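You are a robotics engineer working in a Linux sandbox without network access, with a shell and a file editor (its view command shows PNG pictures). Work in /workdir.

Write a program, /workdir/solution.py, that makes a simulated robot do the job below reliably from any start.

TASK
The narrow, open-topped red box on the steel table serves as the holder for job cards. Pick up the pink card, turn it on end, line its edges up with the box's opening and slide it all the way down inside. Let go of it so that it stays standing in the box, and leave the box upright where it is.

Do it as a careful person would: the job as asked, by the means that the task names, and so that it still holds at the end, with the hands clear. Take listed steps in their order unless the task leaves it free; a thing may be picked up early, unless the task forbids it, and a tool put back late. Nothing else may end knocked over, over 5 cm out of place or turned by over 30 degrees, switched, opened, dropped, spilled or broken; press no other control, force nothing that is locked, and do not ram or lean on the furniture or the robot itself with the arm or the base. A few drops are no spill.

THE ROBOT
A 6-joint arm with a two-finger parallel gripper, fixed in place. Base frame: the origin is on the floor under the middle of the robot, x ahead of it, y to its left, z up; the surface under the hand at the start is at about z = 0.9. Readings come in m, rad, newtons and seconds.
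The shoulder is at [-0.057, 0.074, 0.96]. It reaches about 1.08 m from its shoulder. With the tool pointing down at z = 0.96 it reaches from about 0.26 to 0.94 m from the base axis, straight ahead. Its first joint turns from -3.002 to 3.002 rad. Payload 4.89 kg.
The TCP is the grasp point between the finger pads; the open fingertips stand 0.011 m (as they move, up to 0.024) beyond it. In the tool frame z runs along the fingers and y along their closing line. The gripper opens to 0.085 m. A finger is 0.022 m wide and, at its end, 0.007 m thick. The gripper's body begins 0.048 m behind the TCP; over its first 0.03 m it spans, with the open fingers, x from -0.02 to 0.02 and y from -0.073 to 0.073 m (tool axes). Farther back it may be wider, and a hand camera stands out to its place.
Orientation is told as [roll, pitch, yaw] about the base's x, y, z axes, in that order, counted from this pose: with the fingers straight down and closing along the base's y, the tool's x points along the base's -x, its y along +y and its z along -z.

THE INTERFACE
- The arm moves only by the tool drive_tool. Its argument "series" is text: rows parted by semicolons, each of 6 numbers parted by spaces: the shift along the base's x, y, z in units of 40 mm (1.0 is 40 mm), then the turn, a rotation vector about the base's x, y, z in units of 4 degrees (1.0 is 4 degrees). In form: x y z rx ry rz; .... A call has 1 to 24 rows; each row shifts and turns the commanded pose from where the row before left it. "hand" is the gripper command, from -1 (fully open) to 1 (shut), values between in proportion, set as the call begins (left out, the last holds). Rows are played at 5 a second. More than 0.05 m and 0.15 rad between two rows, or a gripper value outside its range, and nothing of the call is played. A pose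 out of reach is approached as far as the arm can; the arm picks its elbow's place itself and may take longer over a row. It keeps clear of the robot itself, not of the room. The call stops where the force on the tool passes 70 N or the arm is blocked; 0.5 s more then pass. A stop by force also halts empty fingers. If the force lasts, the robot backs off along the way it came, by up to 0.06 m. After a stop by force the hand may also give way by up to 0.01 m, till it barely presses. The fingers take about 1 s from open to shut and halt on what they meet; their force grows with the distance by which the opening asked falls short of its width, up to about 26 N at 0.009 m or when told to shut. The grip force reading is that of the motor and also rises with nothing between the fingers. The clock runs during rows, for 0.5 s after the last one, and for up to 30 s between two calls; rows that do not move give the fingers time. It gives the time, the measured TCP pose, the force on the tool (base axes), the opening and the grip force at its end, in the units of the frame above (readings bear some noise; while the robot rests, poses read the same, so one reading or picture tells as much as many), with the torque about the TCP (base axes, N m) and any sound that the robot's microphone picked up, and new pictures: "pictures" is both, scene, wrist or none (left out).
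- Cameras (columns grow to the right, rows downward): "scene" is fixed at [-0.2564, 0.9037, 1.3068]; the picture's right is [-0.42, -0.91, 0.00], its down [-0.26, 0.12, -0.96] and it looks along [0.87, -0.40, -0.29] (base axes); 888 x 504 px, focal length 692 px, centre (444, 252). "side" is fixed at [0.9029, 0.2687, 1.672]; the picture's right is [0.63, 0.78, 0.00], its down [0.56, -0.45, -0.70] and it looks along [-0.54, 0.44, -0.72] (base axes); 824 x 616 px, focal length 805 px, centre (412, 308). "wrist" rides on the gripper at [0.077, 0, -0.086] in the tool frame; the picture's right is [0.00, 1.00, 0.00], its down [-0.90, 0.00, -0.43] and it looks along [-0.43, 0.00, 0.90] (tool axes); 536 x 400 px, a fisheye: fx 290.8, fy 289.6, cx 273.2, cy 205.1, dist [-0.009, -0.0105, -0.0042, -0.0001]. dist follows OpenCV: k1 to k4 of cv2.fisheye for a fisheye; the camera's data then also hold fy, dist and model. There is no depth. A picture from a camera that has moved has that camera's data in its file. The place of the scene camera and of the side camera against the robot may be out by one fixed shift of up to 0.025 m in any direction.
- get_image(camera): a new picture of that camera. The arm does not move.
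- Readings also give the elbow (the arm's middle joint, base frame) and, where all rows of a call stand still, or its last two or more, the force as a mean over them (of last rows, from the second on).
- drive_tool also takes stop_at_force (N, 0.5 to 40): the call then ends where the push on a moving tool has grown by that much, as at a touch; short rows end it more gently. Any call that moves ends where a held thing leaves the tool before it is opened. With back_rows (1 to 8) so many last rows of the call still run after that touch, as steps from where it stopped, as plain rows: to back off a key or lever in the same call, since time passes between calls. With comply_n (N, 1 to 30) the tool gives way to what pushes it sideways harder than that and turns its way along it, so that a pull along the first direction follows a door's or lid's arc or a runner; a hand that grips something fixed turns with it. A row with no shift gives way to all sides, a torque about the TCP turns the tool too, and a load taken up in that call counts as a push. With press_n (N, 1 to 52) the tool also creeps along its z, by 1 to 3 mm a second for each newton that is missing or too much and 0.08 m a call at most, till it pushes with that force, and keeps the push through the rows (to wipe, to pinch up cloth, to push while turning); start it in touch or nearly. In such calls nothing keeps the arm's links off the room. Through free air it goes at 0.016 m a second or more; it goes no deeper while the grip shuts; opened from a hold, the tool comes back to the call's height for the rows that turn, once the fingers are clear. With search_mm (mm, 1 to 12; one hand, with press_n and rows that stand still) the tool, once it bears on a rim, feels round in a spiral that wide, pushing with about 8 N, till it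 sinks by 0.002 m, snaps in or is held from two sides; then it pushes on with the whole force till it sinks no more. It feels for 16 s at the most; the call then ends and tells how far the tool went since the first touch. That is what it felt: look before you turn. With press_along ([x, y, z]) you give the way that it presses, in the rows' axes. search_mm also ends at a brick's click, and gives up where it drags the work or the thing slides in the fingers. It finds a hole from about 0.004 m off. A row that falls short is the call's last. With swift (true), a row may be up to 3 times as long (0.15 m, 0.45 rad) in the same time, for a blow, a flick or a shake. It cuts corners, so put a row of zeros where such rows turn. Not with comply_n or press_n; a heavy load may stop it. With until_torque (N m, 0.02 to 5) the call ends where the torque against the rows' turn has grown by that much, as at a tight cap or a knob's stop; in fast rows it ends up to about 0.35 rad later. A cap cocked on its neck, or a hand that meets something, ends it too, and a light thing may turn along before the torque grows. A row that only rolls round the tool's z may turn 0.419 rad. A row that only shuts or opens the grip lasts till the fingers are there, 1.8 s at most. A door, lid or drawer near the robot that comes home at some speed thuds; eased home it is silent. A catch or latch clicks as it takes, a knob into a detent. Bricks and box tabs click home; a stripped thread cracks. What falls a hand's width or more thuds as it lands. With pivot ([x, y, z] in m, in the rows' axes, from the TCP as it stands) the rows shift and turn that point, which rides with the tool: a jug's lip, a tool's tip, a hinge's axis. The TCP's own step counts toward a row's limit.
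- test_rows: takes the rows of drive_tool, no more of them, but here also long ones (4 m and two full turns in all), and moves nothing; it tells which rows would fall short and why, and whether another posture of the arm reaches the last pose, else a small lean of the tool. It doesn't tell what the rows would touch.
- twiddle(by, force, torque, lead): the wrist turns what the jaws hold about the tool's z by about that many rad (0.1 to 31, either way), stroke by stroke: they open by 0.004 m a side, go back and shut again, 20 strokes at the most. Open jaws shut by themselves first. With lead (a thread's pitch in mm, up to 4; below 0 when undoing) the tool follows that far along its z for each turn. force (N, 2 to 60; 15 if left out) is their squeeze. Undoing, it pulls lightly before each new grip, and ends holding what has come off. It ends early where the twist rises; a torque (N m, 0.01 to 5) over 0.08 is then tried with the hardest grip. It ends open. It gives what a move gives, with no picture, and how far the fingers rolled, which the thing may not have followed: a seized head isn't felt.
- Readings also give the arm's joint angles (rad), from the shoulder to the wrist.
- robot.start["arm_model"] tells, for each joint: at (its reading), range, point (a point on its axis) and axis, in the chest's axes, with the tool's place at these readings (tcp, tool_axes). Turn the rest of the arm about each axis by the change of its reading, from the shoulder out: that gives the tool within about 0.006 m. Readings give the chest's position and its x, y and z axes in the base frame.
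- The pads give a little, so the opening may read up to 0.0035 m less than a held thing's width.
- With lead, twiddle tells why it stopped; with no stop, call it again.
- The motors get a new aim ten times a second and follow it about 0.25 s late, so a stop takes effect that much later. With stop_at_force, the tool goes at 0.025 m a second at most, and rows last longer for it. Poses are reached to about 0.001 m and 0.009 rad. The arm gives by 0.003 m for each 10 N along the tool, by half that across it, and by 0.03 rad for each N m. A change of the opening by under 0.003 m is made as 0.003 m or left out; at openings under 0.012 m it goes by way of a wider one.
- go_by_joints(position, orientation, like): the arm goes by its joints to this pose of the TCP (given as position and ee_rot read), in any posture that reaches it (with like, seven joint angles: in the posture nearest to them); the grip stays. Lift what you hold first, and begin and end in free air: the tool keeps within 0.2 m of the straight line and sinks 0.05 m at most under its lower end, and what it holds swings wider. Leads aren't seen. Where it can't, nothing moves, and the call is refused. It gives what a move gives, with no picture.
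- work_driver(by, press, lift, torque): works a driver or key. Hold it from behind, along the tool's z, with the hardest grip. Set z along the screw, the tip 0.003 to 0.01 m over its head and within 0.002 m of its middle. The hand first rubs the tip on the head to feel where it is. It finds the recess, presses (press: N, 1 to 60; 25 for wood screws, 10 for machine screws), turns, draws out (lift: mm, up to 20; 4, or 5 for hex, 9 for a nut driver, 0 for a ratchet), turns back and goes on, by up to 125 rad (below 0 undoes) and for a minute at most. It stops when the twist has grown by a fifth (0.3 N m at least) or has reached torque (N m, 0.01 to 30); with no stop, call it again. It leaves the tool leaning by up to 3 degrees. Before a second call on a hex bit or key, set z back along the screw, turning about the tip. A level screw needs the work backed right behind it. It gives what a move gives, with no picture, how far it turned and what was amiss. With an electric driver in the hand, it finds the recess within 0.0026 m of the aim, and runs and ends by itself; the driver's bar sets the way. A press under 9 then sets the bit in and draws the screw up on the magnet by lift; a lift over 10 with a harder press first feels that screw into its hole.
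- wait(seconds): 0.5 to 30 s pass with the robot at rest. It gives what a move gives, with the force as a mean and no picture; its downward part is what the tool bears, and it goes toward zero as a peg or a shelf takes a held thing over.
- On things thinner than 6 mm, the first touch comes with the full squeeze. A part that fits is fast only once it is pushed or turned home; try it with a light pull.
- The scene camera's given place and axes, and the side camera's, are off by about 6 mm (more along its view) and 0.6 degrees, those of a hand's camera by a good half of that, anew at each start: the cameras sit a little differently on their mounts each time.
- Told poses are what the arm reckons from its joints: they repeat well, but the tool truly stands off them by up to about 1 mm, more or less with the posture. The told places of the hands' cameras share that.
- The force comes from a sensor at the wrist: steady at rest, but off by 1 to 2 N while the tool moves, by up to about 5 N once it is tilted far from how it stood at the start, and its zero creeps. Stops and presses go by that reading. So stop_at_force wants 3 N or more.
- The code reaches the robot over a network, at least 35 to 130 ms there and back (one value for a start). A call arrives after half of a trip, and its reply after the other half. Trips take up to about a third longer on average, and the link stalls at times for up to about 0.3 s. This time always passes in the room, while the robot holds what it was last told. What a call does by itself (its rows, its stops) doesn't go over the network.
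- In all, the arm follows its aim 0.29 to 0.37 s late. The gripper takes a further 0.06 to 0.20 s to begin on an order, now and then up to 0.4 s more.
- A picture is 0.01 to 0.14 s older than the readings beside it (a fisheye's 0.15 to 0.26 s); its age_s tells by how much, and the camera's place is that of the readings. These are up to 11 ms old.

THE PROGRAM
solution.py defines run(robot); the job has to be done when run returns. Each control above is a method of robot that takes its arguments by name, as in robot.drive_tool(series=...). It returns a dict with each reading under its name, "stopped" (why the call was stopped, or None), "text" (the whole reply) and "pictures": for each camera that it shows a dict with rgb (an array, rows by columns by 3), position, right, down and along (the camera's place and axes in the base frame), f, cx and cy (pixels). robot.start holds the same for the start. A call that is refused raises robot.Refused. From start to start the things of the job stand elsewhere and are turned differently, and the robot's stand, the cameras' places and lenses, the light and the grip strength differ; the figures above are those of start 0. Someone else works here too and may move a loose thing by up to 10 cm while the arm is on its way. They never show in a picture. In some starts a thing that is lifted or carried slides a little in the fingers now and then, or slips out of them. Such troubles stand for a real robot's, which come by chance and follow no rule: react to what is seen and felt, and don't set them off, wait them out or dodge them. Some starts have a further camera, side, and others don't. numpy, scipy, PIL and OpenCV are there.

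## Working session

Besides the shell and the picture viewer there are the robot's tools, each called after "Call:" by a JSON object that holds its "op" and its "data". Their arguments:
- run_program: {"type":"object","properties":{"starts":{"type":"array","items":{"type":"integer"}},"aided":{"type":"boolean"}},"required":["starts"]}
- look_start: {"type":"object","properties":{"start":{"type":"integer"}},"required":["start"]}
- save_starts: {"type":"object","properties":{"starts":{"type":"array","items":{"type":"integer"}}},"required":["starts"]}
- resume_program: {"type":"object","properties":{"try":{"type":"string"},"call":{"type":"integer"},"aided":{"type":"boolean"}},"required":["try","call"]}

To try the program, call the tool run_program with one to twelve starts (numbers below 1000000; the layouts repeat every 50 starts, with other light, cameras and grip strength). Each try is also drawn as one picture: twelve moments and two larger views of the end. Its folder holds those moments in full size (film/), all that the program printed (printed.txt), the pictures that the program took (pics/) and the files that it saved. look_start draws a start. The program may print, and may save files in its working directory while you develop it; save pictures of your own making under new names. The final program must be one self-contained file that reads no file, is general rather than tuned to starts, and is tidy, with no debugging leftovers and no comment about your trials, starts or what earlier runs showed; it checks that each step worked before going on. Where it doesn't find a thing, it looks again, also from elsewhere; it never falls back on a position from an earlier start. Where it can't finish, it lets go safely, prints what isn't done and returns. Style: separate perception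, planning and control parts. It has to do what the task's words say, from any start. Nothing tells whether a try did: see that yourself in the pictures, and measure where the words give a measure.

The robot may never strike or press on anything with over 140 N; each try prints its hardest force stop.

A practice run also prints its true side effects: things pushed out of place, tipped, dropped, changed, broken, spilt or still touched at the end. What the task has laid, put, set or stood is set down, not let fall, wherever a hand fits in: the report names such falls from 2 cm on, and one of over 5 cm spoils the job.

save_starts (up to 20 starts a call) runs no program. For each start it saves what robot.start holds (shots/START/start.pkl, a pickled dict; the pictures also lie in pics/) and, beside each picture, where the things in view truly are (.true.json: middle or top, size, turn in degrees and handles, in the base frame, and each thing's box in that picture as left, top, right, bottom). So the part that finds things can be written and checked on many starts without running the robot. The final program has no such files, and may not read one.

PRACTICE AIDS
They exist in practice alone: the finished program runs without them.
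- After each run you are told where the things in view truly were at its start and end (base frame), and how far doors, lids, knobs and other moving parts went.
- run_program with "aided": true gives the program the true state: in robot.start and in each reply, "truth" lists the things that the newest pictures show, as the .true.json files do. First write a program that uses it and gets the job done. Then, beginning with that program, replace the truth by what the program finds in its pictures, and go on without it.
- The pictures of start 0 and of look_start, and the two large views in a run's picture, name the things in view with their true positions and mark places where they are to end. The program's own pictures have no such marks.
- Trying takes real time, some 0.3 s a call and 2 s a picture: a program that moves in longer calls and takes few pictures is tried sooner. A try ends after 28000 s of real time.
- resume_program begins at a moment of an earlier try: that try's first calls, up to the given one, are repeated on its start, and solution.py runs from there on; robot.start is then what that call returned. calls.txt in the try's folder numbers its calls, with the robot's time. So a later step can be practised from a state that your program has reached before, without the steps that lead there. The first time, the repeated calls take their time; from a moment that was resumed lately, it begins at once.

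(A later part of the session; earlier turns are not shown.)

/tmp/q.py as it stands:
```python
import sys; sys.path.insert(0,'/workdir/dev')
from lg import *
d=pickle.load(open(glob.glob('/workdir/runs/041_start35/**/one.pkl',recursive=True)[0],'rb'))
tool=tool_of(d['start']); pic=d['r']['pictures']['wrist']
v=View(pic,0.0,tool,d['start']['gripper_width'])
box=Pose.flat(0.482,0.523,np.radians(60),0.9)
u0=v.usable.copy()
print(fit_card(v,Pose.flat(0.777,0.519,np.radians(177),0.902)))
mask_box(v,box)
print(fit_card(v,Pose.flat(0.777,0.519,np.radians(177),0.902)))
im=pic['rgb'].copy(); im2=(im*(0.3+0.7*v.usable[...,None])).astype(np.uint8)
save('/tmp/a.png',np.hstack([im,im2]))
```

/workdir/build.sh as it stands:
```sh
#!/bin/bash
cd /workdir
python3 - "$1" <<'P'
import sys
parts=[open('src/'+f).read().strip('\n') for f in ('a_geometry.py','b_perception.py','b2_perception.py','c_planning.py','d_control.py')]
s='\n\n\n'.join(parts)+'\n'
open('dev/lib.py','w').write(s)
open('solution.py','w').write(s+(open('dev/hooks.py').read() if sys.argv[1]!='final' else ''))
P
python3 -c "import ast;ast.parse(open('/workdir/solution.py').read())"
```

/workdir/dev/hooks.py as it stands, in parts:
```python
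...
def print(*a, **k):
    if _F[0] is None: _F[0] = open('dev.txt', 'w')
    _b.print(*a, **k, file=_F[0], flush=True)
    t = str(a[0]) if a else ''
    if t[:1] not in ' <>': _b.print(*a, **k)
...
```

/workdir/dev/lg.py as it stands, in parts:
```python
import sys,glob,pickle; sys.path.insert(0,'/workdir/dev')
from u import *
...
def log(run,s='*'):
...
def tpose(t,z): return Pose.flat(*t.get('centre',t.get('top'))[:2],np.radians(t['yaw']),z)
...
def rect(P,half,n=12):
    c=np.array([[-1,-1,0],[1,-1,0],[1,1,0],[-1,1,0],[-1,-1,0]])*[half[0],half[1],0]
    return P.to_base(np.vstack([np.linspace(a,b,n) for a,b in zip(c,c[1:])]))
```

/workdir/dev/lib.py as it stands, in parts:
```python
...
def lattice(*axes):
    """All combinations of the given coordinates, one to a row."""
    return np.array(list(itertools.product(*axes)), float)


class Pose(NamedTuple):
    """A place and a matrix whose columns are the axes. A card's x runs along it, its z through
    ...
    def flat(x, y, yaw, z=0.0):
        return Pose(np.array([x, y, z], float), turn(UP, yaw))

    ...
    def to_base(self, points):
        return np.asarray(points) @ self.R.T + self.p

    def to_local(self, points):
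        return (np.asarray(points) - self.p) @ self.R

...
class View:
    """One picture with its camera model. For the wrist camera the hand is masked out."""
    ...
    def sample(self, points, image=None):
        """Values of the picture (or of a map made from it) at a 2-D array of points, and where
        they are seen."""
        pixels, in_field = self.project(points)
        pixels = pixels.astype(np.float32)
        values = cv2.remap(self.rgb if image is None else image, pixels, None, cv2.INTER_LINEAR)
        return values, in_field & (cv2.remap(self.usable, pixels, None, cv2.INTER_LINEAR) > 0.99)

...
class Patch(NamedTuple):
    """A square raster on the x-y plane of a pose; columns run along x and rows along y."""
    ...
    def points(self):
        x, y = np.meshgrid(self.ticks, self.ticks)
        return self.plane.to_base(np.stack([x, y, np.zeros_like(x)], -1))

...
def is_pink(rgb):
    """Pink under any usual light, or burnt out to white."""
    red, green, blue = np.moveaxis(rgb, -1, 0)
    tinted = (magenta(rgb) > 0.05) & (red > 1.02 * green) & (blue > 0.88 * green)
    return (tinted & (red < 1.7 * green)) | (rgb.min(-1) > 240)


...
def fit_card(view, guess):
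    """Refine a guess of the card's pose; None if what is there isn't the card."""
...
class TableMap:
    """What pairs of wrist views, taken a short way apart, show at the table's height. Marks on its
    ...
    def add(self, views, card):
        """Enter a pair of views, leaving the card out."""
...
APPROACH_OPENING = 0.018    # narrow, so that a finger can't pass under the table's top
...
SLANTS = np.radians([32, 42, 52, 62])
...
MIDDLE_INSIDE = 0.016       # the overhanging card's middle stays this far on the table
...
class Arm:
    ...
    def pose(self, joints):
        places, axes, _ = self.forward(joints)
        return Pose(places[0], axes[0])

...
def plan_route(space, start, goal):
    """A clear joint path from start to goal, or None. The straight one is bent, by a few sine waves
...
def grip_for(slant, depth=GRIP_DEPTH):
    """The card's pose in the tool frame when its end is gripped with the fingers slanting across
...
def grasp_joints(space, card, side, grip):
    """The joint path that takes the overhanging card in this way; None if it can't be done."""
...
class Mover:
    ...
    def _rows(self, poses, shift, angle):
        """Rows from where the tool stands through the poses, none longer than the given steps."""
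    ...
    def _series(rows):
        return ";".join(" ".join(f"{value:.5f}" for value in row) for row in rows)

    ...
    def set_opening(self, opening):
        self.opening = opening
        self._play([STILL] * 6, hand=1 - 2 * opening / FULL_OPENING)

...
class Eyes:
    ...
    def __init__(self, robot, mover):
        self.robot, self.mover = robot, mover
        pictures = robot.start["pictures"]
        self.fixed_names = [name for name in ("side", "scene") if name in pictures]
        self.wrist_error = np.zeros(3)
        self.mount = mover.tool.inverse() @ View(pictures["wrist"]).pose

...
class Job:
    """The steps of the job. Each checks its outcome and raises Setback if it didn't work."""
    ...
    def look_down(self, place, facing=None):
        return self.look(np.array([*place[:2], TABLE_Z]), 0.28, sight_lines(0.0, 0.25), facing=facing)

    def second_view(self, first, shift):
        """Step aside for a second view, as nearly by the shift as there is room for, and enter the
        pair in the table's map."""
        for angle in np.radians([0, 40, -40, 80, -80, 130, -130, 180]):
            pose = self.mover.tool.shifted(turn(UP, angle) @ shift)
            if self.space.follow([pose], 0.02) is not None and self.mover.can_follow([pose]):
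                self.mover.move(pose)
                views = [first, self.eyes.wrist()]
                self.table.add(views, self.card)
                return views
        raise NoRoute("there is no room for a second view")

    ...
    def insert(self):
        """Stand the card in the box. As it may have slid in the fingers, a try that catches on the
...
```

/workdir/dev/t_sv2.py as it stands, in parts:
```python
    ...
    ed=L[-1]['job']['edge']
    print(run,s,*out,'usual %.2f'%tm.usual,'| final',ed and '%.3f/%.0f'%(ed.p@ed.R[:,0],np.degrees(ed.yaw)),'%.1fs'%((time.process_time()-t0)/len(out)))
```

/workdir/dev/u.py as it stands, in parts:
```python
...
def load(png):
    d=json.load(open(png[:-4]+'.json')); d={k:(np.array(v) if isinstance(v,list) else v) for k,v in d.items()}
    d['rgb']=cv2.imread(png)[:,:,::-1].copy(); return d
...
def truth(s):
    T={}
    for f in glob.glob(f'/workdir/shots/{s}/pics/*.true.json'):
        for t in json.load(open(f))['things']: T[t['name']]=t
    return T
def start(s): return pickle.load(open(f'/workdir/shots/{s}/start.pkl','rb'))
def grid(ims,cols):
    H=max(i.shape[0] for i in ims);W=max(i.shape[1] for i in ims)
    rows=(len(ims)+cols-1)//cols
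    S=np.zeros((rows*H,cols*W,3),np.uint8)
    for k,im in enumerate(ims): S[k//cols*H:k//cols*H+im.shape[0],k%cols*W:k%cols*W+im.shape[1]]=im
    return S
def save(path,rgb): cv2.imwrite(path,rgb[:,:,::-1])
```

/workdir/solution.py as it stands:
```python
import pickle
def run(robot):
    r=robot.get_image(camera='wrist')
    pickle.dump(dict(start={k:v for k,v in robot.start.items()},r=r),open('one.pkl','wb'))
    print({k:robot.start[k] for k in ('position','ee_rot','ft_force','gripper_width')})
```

View /tmp/a.png

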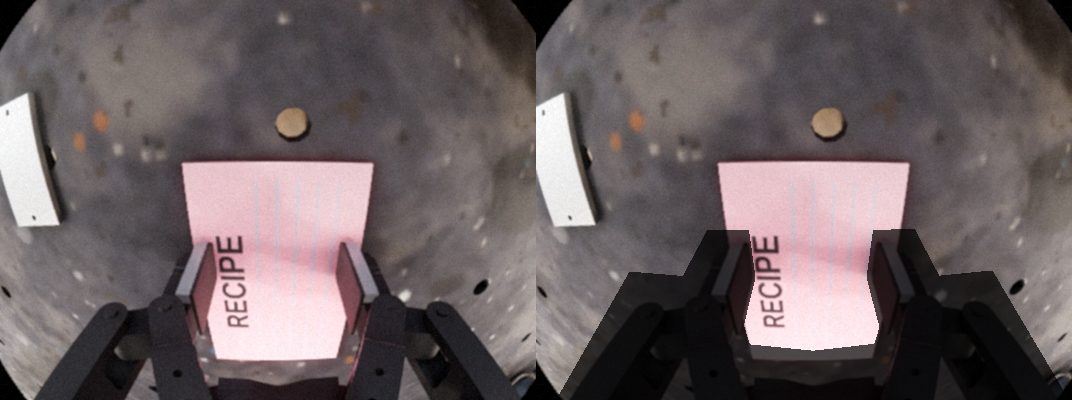

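```bash
cd /workdir && cat >> /tmp/q.py <<'E'
import lib
fo=lib.fit_outline
def f2(*a):
    r=fo(*a); print(r.pose.p,np.degrees(r.pose.yaw),r[1:]); return r
lib.fit_outline=f2
print(lib.fit_card(v,Pose.flat(0.777,0.519,np.radians(177),0.902)))
face = lattice(np.linspace(-0.05, 0.05, 11), np.linspace(-0.028, 0.028, 7), [0.0])[None]
c,s=v.sample(Pose.flat(0.777,0.519,np.radians(177),0.902).to_base(face)); print(s.mean(),np.median(c[s],0),is_pink(np.median(c[s],0)))
E
python3 /tmp/q.py
```

```text
None
None
[0.778  0.5202 0.902 ] 176.3859240249723 (np.float64(1.0), np.float64(0.31521739130434784), 0.9987013466653741)
None
0.8831168831168831 [248.0254 215.4375 221.1416] True
```

```bash
cd /workdir && ls shots/38 shots/38/pics; find runs -name log.pkl | wc -l; find runs -name log.pkl | cut -d/ -f2 | tr '\n' ' '; ls runs/040_start38 runs/038_start38 | head -30
```

```text
shots/38:
pics
start.pkl

shots/38/pics:
000_scene.json
000_scene.png
000_scene.true.json
000_side.json
000_side.png
000_side.true.json
000_wrist.json
000_wrist.png
000_wrist.true.json
117
015_start55 015_start51 038_start38 021_start69 036_start103 032_start173 021_start60 021_start74 015_start58 018_start58 015_start53 030_start104 029_start107 020_start69 020_start76 015_start62 035_start166 013_start50 021_start73 036_start119 031_start121 030_start110 029_start101 030_start113 031_start123 029_start111 028_start105 016_start52 030_start101 017_start53 017_start50 031_start125 028_start100 030_start106 029_start109 021_start56 032_start110 015_start56 032_start101 015_start61 018_start50 030_start116 011_start50 028_start79 017_start61 029_start119 018_start56 032_start51 015_start65 021_start70 027_start51 036_start178 012_start50 032_start153 018_start52 032_start128 032_start157 036_start116 029_start102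 018_start59 016_start55 032_start162 029_start126 028_start52 010_start50 030_start114 017_start59 029_start129 030_start108 030_start112 020_start52 035_start162 033_start51 028_start103 017_start57 020_start50 032_start124 032_start169 031_start122 018_start53 031_start117 020_start55 026_start51 028_start59 031_start128 017_start58 029_start52 018_start61 015_start52 018_start57 031_start127 017_start56 029_start51 031_start124 028_start76 017_start54 031_start120 017_start52 035_start154 031_start116 038_start35 017_start62 015_start57 015_start60 035_start156 034_start51 020_start53 015_start54 018_start54 021_start79 020_start61 016_start60 018_start62 016_start51 030_start118 020_start70 030_start115 runs/038_start38:
calls.txt
dev.txt
film
film.png
log.pkl
pics
printed.txt
solution.py

runs/040_start38:
calls.txt
film
film.png
printed.txt
solution.py
```

View /workdir/runs/040_start38/film.png

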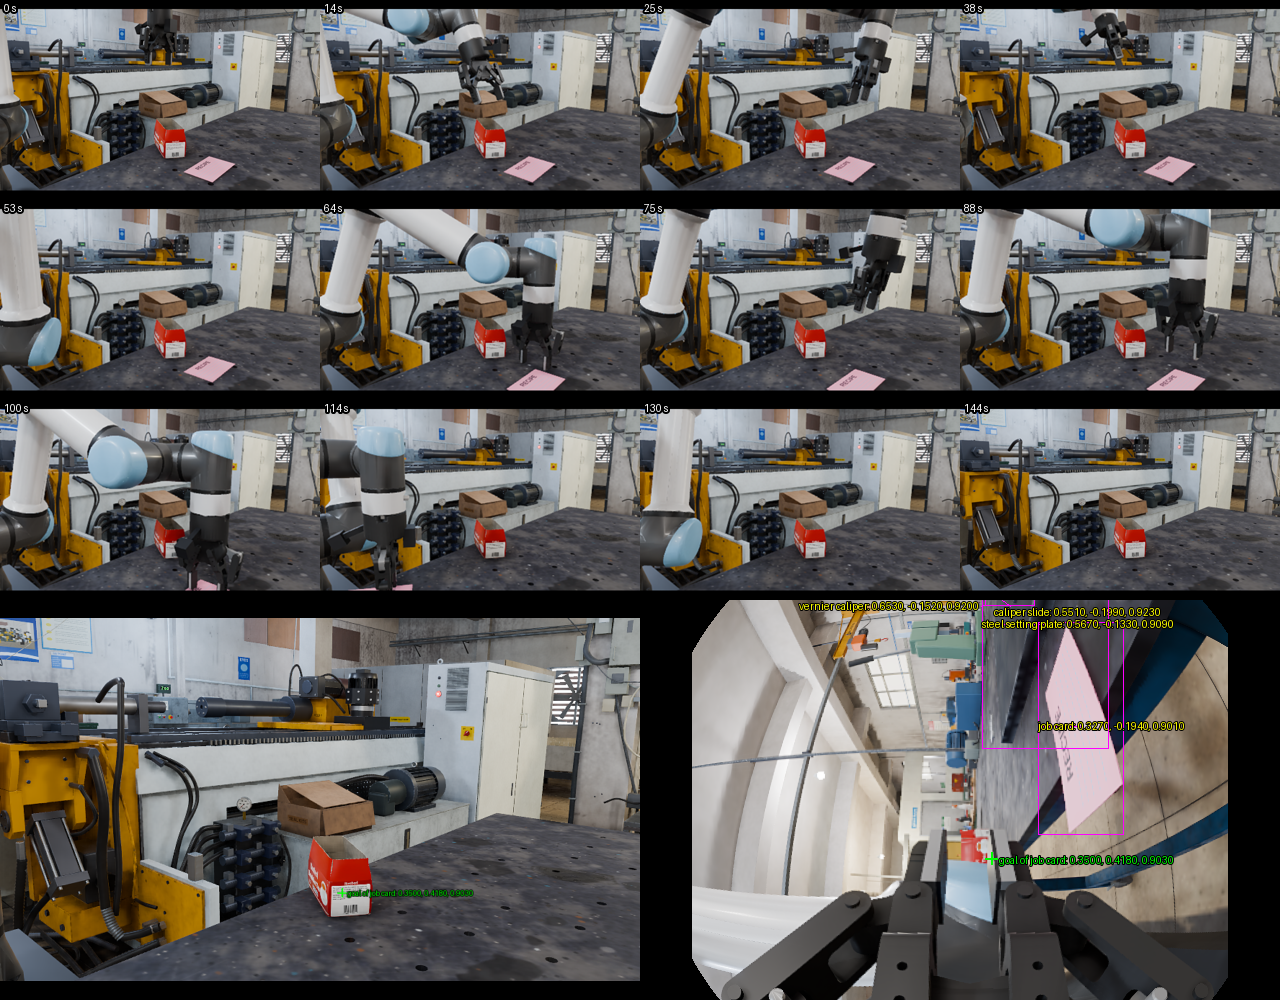

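```bash
cd /workdir && cat > /tmp/q.py <<'E'
import sys; sys.path.insert(0,'/workdir/dev')
from lg import *
ims=[]
for s in (35,38,30,31,32,33,34,36,37,39,0,5):
    d=start(s); P=Patch(Pose.flat(0.5,0.25,0,0.9),0.9,0.006); pts=P.points()
    n='side' if 'side' in d['pictures'] else 'scene'
    out=np.zeros(pts.shape)
    for n in ('scene','side'):
        if n in d['pictures']:
            c,seen=View(d['pictures'][n]).sample(pts); out[seen]=c[seen]
    out=np.ascontiguousarray(out.astype(np.uint8))
    for y in np.arange(-0.6,1.11,0.2):
        for x in (0.3,0.7): cv2.circle(out,(int((x+0.4)/0.006),int((y+0.65)/0.006)),2,(0,255,0),-1)
    cv2.putText(out,str(s),(5,20),0,0.7,(255,255,0),2)
    ims.append(out)
    print(s,[(k,np.round(t.get('centre',t.get('top'))[:2],2).tolist()) for k,t in truth(s).items()])
save('/tmp/a.png',grid(ims,4))
E
python3 /tmp/q.py
```

```text
35 [('job card', [0.7, 0.46]), ('tea box', [0.48, 0.52])]
38 [('job card', [0.51, 0.39]), ('tea box', [0.35, 0.42])]
30 [('job card', [0.45, 0.57]), ('tea box', [0.59, 0.74]), ('steel setting plate', [0.52, 0.15]), ('vernier caliper', [0.6, 0.13]), ('caliper slide', [0.5, 0.08]), ('type plate', [0.6, 0.55])]
31 [('job card', [0.38, 0.42]), ('tea box', [0.31, 0.6])]
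32 [('job card', [0.38, 0.48]), ('tea box', [0.59, 0.71]), ('type plate', [0.72, 0.43]), ('steel setting plate', [0.64, 0.03])]
33 [('job card', [0.32, 0.37]), ('tea box', [0.65, 0.66])]
34 [('job card', [0.38, 0.24]), ('tea box', [0.56, 0.74])]
36 [('job card', [0.3, 0.41]), ('tea box', [0.33, 0.67])]
37 [('job card', [0.41, 0.69]), ('tea box', [0.57, 0.93])]
39 [('job card', [0.32, 0.33]), ('tea box', [0.54, 0.5])]
0 [('job card', [0.43, 0.56]), ('tea box', [0.68, 0.83])]
5 [('job card', [0.49, 0.24]), ('tea box', [0.34, 0.51]), ('type plate', [0.6, 0.35])]
```

View /tmp/a.png

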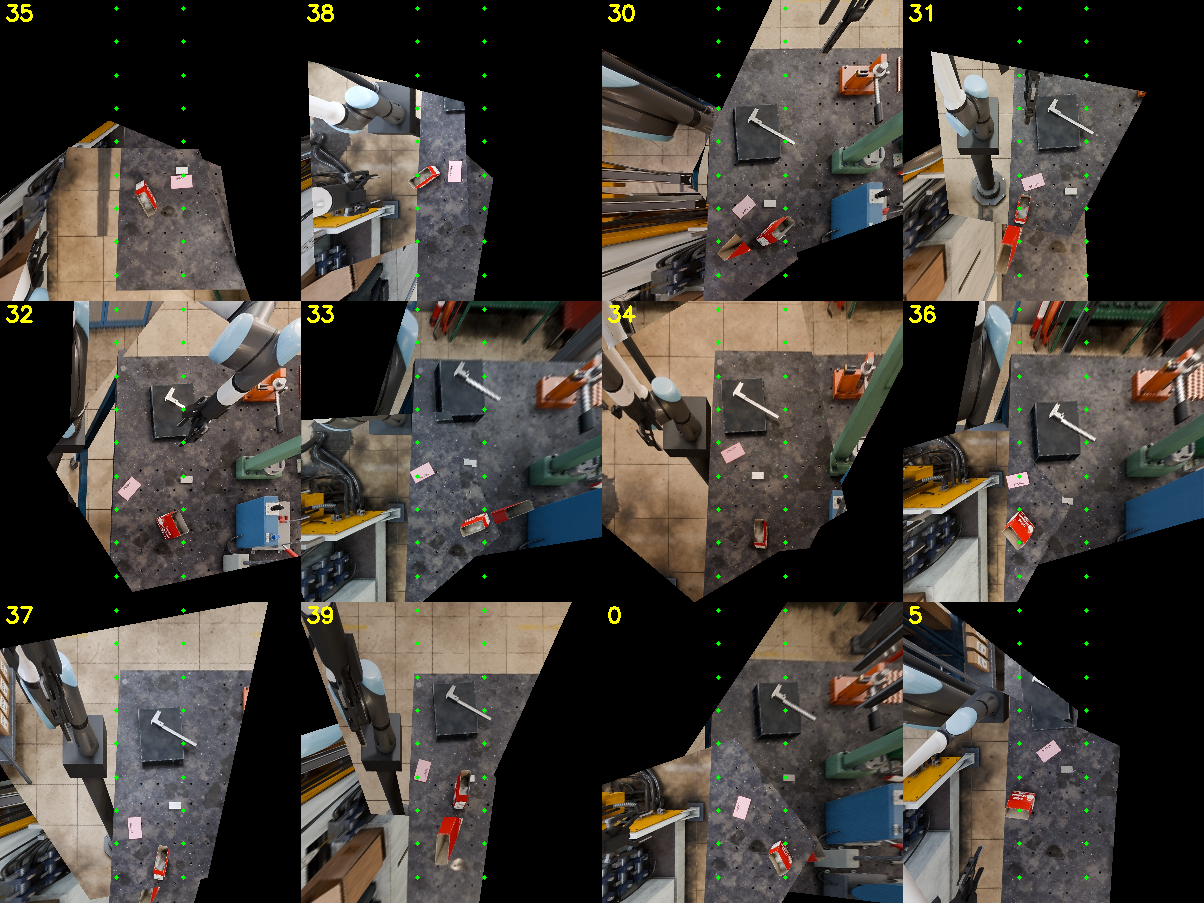

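```bash
cd /workdir && cat > dev/t_cl.py <<'E'
import sys,time; sys.path.insert(0,'/workdir/dev')
from lg import *
import inspect
ims=[]
for run,s in eval(sys.argv[1]):
    L,_=log(run,s); L=[e for e in L if e['cam']=='wrist']
    new='box' in inspect.signature(TableMap.add).parameters
    tm=TableMap() if new else TableMap(np.array([0.5,0.25,0.9])); t0=time.time(); n=0
    for a,b in zip(L,L[1:]):
        if b['step'] and b['step'][-1]=='second_view': tm.add([a['view'],b['view']],b['job']['card'],*([b['job']['box']] if new else [])); n+=1
    dt=(time.time()-t0)/max(n,1)
    m=np.clip(tm.matches/np.maximum(tm.count,1)/tm.usual*0.8,0,1); im=np.repeat((255*m).astype(np.uint8)[...,None],3,-1); im[tm.count==0]=(0,0,120)
    im[...,1][tm.clutter>0.5]//=2; im[...,0][tm.clutter>0.5]=255
    im[tm.floor>0]=im[tm.floor>0]//2+np.array([0,120,0],np.uint8)
    for name in ('type plate','steel setting plate','tea box'):
        tp=[e['T'][name] for e in L if name in e['T']]
        for p in rect(tpose(tp[0],0.9),np.array(tp[0]['size'])/2,8) if tp else []:
            q=(tm.patch.plane.to_local(p)+tm.patch.half)/0.002; cv2.circle(im,(int(q[0]),int(q[1])),2,(0,255,255),-1)
    c=im.shape[0]//2
    im=cv2.resize(im[:,c-220:c+260],None,fx=0.55,fy=0.55,interpolation=cv2.INTER_AREA); cv2.putText(im,'%d/%d'%(run,s),(5,15),0,0.5,(255,255,0),1); ims.append(im)
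    print(run,s,n,'%.2fs'%dt,'usual %.2f'%tm.usual)
save('/tmp/a.png',grid(ims,6))
E
python3 dev/t_cl.py "[(38,35),(38,38),(36,103),(36,116),(36,119),(36,178),(35,154),(35,156),(35,162),(35,166),(32,173),(28,105)]"
```

```text
38 35 6 0.20s usual 0.73
38 38 7 0.20s usual 0.77
36 103 3 0.21s usual 0.80
36 116 3 0.19s usual 0.63
36 119 5 0.20s usual 0.75
36 178 5 0.21s usual 0.81
35 154 5 0.21s usual 0.78
35 156 6 0.23s usual 0.76
35 162 5 0.21s usual 0.73
35 166 3 0.21s usual 0.79
32 173 3 0.22s usual 0.69
28 105 5 0.21s usual 0.69
```

View /tmp/a.png

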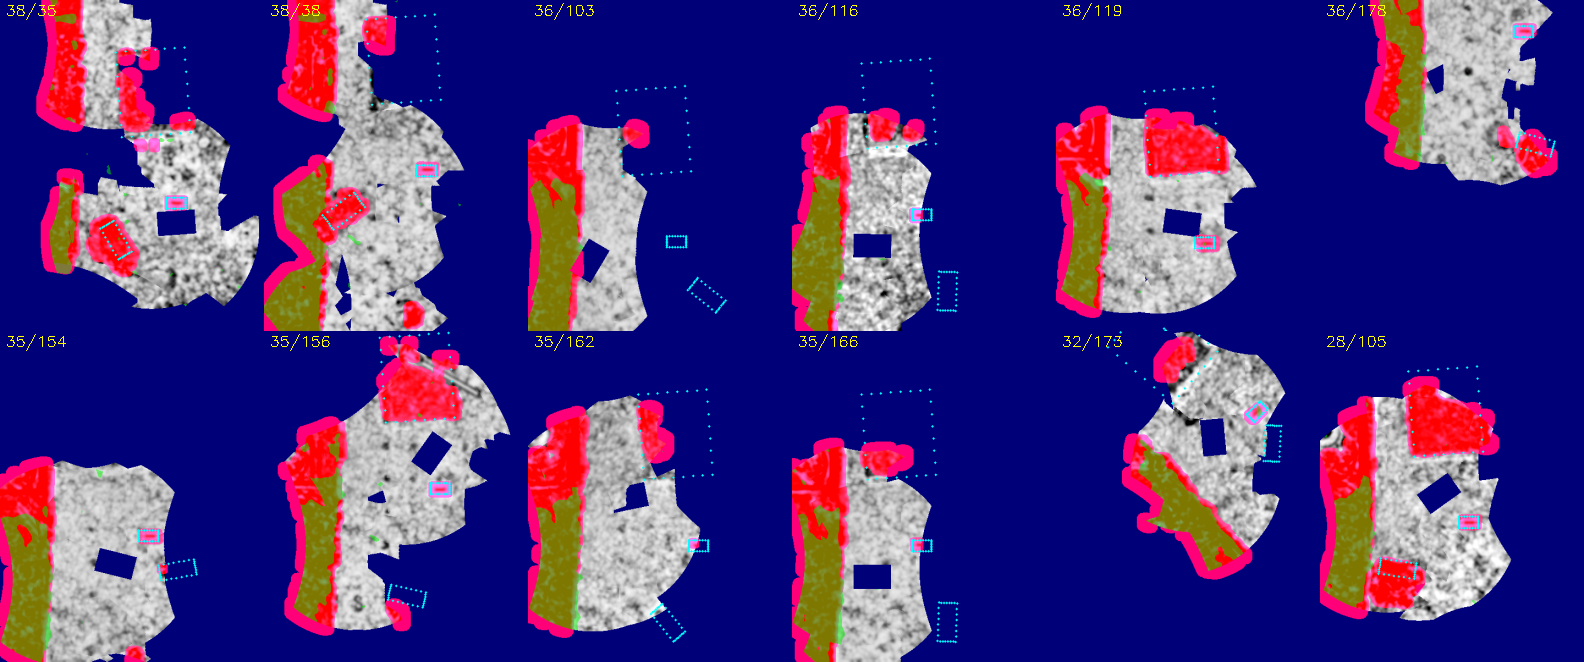

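```bash
cd /workdir && ./build.sh final && cat >> solution.py <<'E'


def run(robot):
    import pickle, time
    job = Job(robot); m = job.mover; out = []
    rng = np.random.default_rng(0)
    m.set_opening(APPROACH_OPENING)
    for place, ys in (((0.42, 0.4), (0.15, 0.45)), ((0.45, -0.2), (-0.5, -0.05))):
        job.edge = Pose.flat(0.3, 0, 0.047, 0.9)
        job.look_down(np.array(place), np.array([-1.0, 0, 0]))
        n = 0
        for _ in range(5000):
            job.edge = Pose.flat(rng.uniform(0.24, 0.37), 0, 0.047, 0.9)
            slant, side, approach = rng.choice(SLANTS), rng.choice([1, -1]), np.radians(rng.uniform(30, 46))
            if abs(slant - approach) > 0.4: continue
            card = job.edge @ Pose.flat(MIDDLE_INSIDE, rng.uniform(*ys), side * (slant - approach), 0.001)
            q = grasp_joints(job.space, card, side, grip_for(slant))
            if q is None: continue
            route = plan_route(job.space, m.joints, q[0])
            if route is None: continue
            poses = [m.arm.pose(j) for j in route]; res = []
            for k in (0, 1, 2):
                rows = m._rows(poses + [m.arm.pose(j) for j in q[1:k + 1]], 0.1, 0.3)[:24]
                res.append(str(robot.test_rows(series=m._series(rows)).get('would fall short') or ''))
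            out.append((job.edge.p[0], card.p, side, slant, approach, q, res)); n += 1
            if n == (40 if place[1] > 0 else 70): break
    pickle.dump(out, open('probe.pkl', 'wb'))
    print(len(out), sum(any(o[-1]) for o in out))
E
```

```text
(no output)
```

Call:
{"op": "run_program", "data": {"starts": [38], "aided": true}}

```text
start 38: the program ran to its end; ended at 36 s after 339 calls; force stops 0; side effects: none; picture: runs/042_start38/film.png
truly, at the start (base frame, m): job card middle [0.51, 0.388, 0.901], turned 92.0 degrees; tea box top [0.35, 0.418, 0.903], turned 144.0 degrees; tea box middle [0.35, 0.418, 0.939], turned 144.0 degrees
truly, at the end (base frame, m): job card middle [0.51, 0.388, 0.901], turned 92.0 degrees; tea box top [0.35, 0.418, 0.903], turned 144.0 degrees; caliper slide middle [0.551, -0.199, 0.923], slid to 0.0 (shut 0.0, open 0.14); steel setting plate middle [0.567, -0.133, 0.909], turned -4.0 degrees; vernier caliper middle [0.653, -0.152, 0.92], turned 29.0 degrees
truly, parts that move: caliper slide slides from 0 (shut) to 140 (open) mm: 0 at the start, 0 to 0 on the way, 0 at the end
110 15
```

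```bash
cd /workdir && cat > /tmp/q.py <<'E'
import sys; sys.path.insert(0,'/workdir/dev')
from lg import *
np.set_printoptions(precision=2,suppress=True,linewidth=200)
O=pickle.load(open(glob.glob('/workdir/runs/042_start38/**/probe.pkl',recursive=True)[0],'rb'))
for e,p,side,sl,ap,q,res in sorted(O,key=lambda o:o[5][1][0]):
    if p[1]<0 or any(res): print('%.2f y%.2f s%d sl%.0f ap%.0f'%(e,p[1],side,np.degrees(sl),np.degrees(ap)),q[1],[int(bool(r)) for r in res],max(res)[-45:])
E
python3 /tmp/q.py | head -45
```

```text
0.24 y-0.20 s-1 sl32 ap35 [-2.13  0.44  2.2   1.06  1.22  1.57] [1, 1, 1] her posture of the arm reaches the last pose)
0.27 y-0.22 s-1 sl42 ap30 [-2.12  0.41  2.25  1.09  1.13  1.57] [1, 1, 1] 0.105, 0.157, 0.192] rad about the base axes)
0.29 y-0.20 s-1 sl42 ap32 [-2.08  0.39  2.29  1.11  1.12  1.57] [1, 1, 1] her posture of the arm reaches the last pose)
0.25 y-0.31 s-1 sl42 ap30 [-2.06  0.55  1.98  0.96  1.06  1.57] [1, 1, 1] her posture of the arm reaches the last pose)
0.25 y-0.24 s-1 sl52 ap41 [-2.02  0.5   2.07  1.    1.22  1.57] [1, 1, 1] her posture of the arm reaches the last pose)
0.26 y-0.31 s-1 sl52 ap33 [-2.    0.56  1.96  0.95  1.06  1.57] [1, 1, 1] her posture of the arm reaches the last pose)
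0.26 y-0.30 s-1 sl42 ap33 [-2.    0.56  1.96  0.94  1.06  1.57] [1, 1, 1] her posture of the arm reaches the last pose)
0.26 y-0.20 s-1 sl32 ap43 [-2.    0.47  2.13  1.03  1.22  1.57] [1, 1, 1] her posture of the arm reaches the last pose)
0.36 y-0.15 s-1 sl42 ap31 [-1.98  0.3   2.46  1.19  1.    1.57] [1, 1, 0] 0.105, 0.157, 0.192] rad about the base axes)
0.30 y-0.23 s-1 sl42 ap35 [-1.98  0.46  2.15  1.04  1.07  1.57] [1, 1, 0] her posture of the arm reaches the last pose)
0.24 y-0.36 s-1 sl32 ap34 [-1.98  0.67  1.74  0.84  1.04  1.57] [1, 0, 0] her posture of the arm reaches the last pose)
0.26 y-0.33 s-1 sl42 ap33 [-1.97  0.6   1.87  0.9   1.03  1.57] [1, 0, 0] her posture of the arm reaches the last pose)
0.29 y-0.23 s-1 sl62 ap41 [-1.95  0.46  2.15  1.04  1.14  1.57] [1, 1, 0] her posture of the arm reaches the last pose)
0.26 y-0.37 s-1 sl42 ap32 [-1.95  0.65  1.77  0.85  0.99  1.57] [0, 0, 0] 
0.30 y-0.32 s-1 sl52 ap33 [-1.93  0.56  1.95  0.94  0.97  1.57] [1, 0, 0] her posture of the arm reaches the last pose)
0.25 y-0.30 s-1 sl52 ap43 [-1.93  0.61  1.86  0.9   1.16  1.57] [0, 0, 0] 
0.25 y-0.45 s-1 sl42 ap32 [-1.92  0.79  1.49  0.71  0.95  1.57] [0, 0, 0] 
0.25 y-0.35 s-1 sl62 ap41 [-1.92  0.66  1.75  0.84  1.11  1.57] [0, 0, 0] 
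0.31 y-0.16 s-1 sl32 ap43 [-1.91  0.42  2.23  1.08  1.14  1.57] [0, 1, 0] her posture of the arm reaches the last pose)
0.28 y-0.23 s-1 sl52 ap46 [-1.91  0.51  2.06  0.99  1.18  1.57] [0, 0, 0] 
0.27 y-0.33 s-1 sl42 ap40 [-1.9   0.64  1.8   0.87  1.07  1.57] [0, 0, 0] 
0.37 y-0.16 s-1 sl42 ap34 [-1.9   0.33  2.4   1.16  0.96  1.57] [0, 0, 0] 
0.28 y-0.24 s-1 sl32 ap45 [-1.88  0.55  1.98  0.96  1.13  1.57] [0, 0, 0] 
0.34 y-0.13 s-1 sl42 ap44 [-1.87  0.37  2.33  1.13  1.1   1.57] [0, 0, 0] 
0.27 y-0.48 s-1 sl32 ap31 [-1.87  0.87  1.34  0.64  0.89  1.57] [0, 0, 0] 
0.30 y-0.33 s-1 sl52 ap37 [-1.87  0.61  1.86  0.9   0.99  1.57] [0, 0, 0] 
0.28 y-0.44 s-1 sl42 ap34 [-1.87  0.79  1.49  0.71  0.93  1.57] [0, 0, 0] 
0.26 y-0.37 s-1 sl42 ap43 [-1.86  0.73  1.61  0.77  1.09  1.57] [0, 0, 0] 
0.33 y-0.15 s-1 sl62 ap45 [-1.86  0.38  2.3   1.12  1.12  1.57] [0, 0, 0] 
0.27 y-0.44 s-1 sl62 ap39 [-1.85  0.8   1.48  0.71  1.01  1.57] [0, 0, 0] 
0.32 y-0.29 s-1 sl52 ap39 [-1.85  0.55  1.97  0.95  1.    1.57] [0, 0, 0] 
0.24 y-0.46 s-1 sl62 ap43 [-1.85  0.87  1.34  0.64  1.09  1.57] [0, 0, 0] 
0.35 y-0.26 s-1 sl52 ap34 [-1.85  0.48  2.11  1.02  0.92  1.57] [0, 0, 0] 
0.29 y-0.35 s-1 sl42 ap40 [-1.85  0.68  1.72  0.83  1.03  1.57] [0, 0, 0] 
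0.28 y-0.48 s-1 sl42 ap32 [-1.85  0.84  1.4   0.67  0.88  1.57] [0, 0, 0] 
0.30 y-0.28 s-1 sl32 ap42 [-1.84  0.6   1.87  0.9   1.06  1.57] [0, 0, 0] 
0.32 y-0.23 s-1 sl62 ap44 [-1.84  0.49  2.09  1.01  1.09  1.57] [0, 0, 0] 
0.29 y-0.43 s-1 sl32 ap36 [-1.84  0.79  1.5   0.71  0.94  1.57] [0, 0, 0] 
0.28 y-0.32 s-1 sl32 ap44 [-1.84  0.68  1.73  0.83  1.08  1.57] [0, 0, 0] 
0.30 y-0.34 s-1 sl62 ap41 [-1.84  0.64  1.81  0.87  1.03  1.57] [0, 0, 0] 
0.28 y-0.39 s-1 sl52 ap43 [-1.84  0.75  1.58  0.76  1.06  1.57] [0, 0, 0] 
0.30 y-0.34 s-1 sl62 ap41 [-1.83  0.64  1.8   0.87  1.02  1.57] [0, 0, 0] 
0.31 y-0.37 s-1 sl52 ap37 [-1.83  0.68  1.73  0.83  0.95  1.57] [0, 0, 0] 
0.29 y-0.50 s-1 sl42 ap32 [-1.83  0.88  1.32  0.63  0.87  1.57] [0, 0, 0] 
0.33 y-0.29 s-1 sl42 ap39 [-1.83  0.57  1.94  0.94  0.98  1.57] [0, 0, 0] 
```

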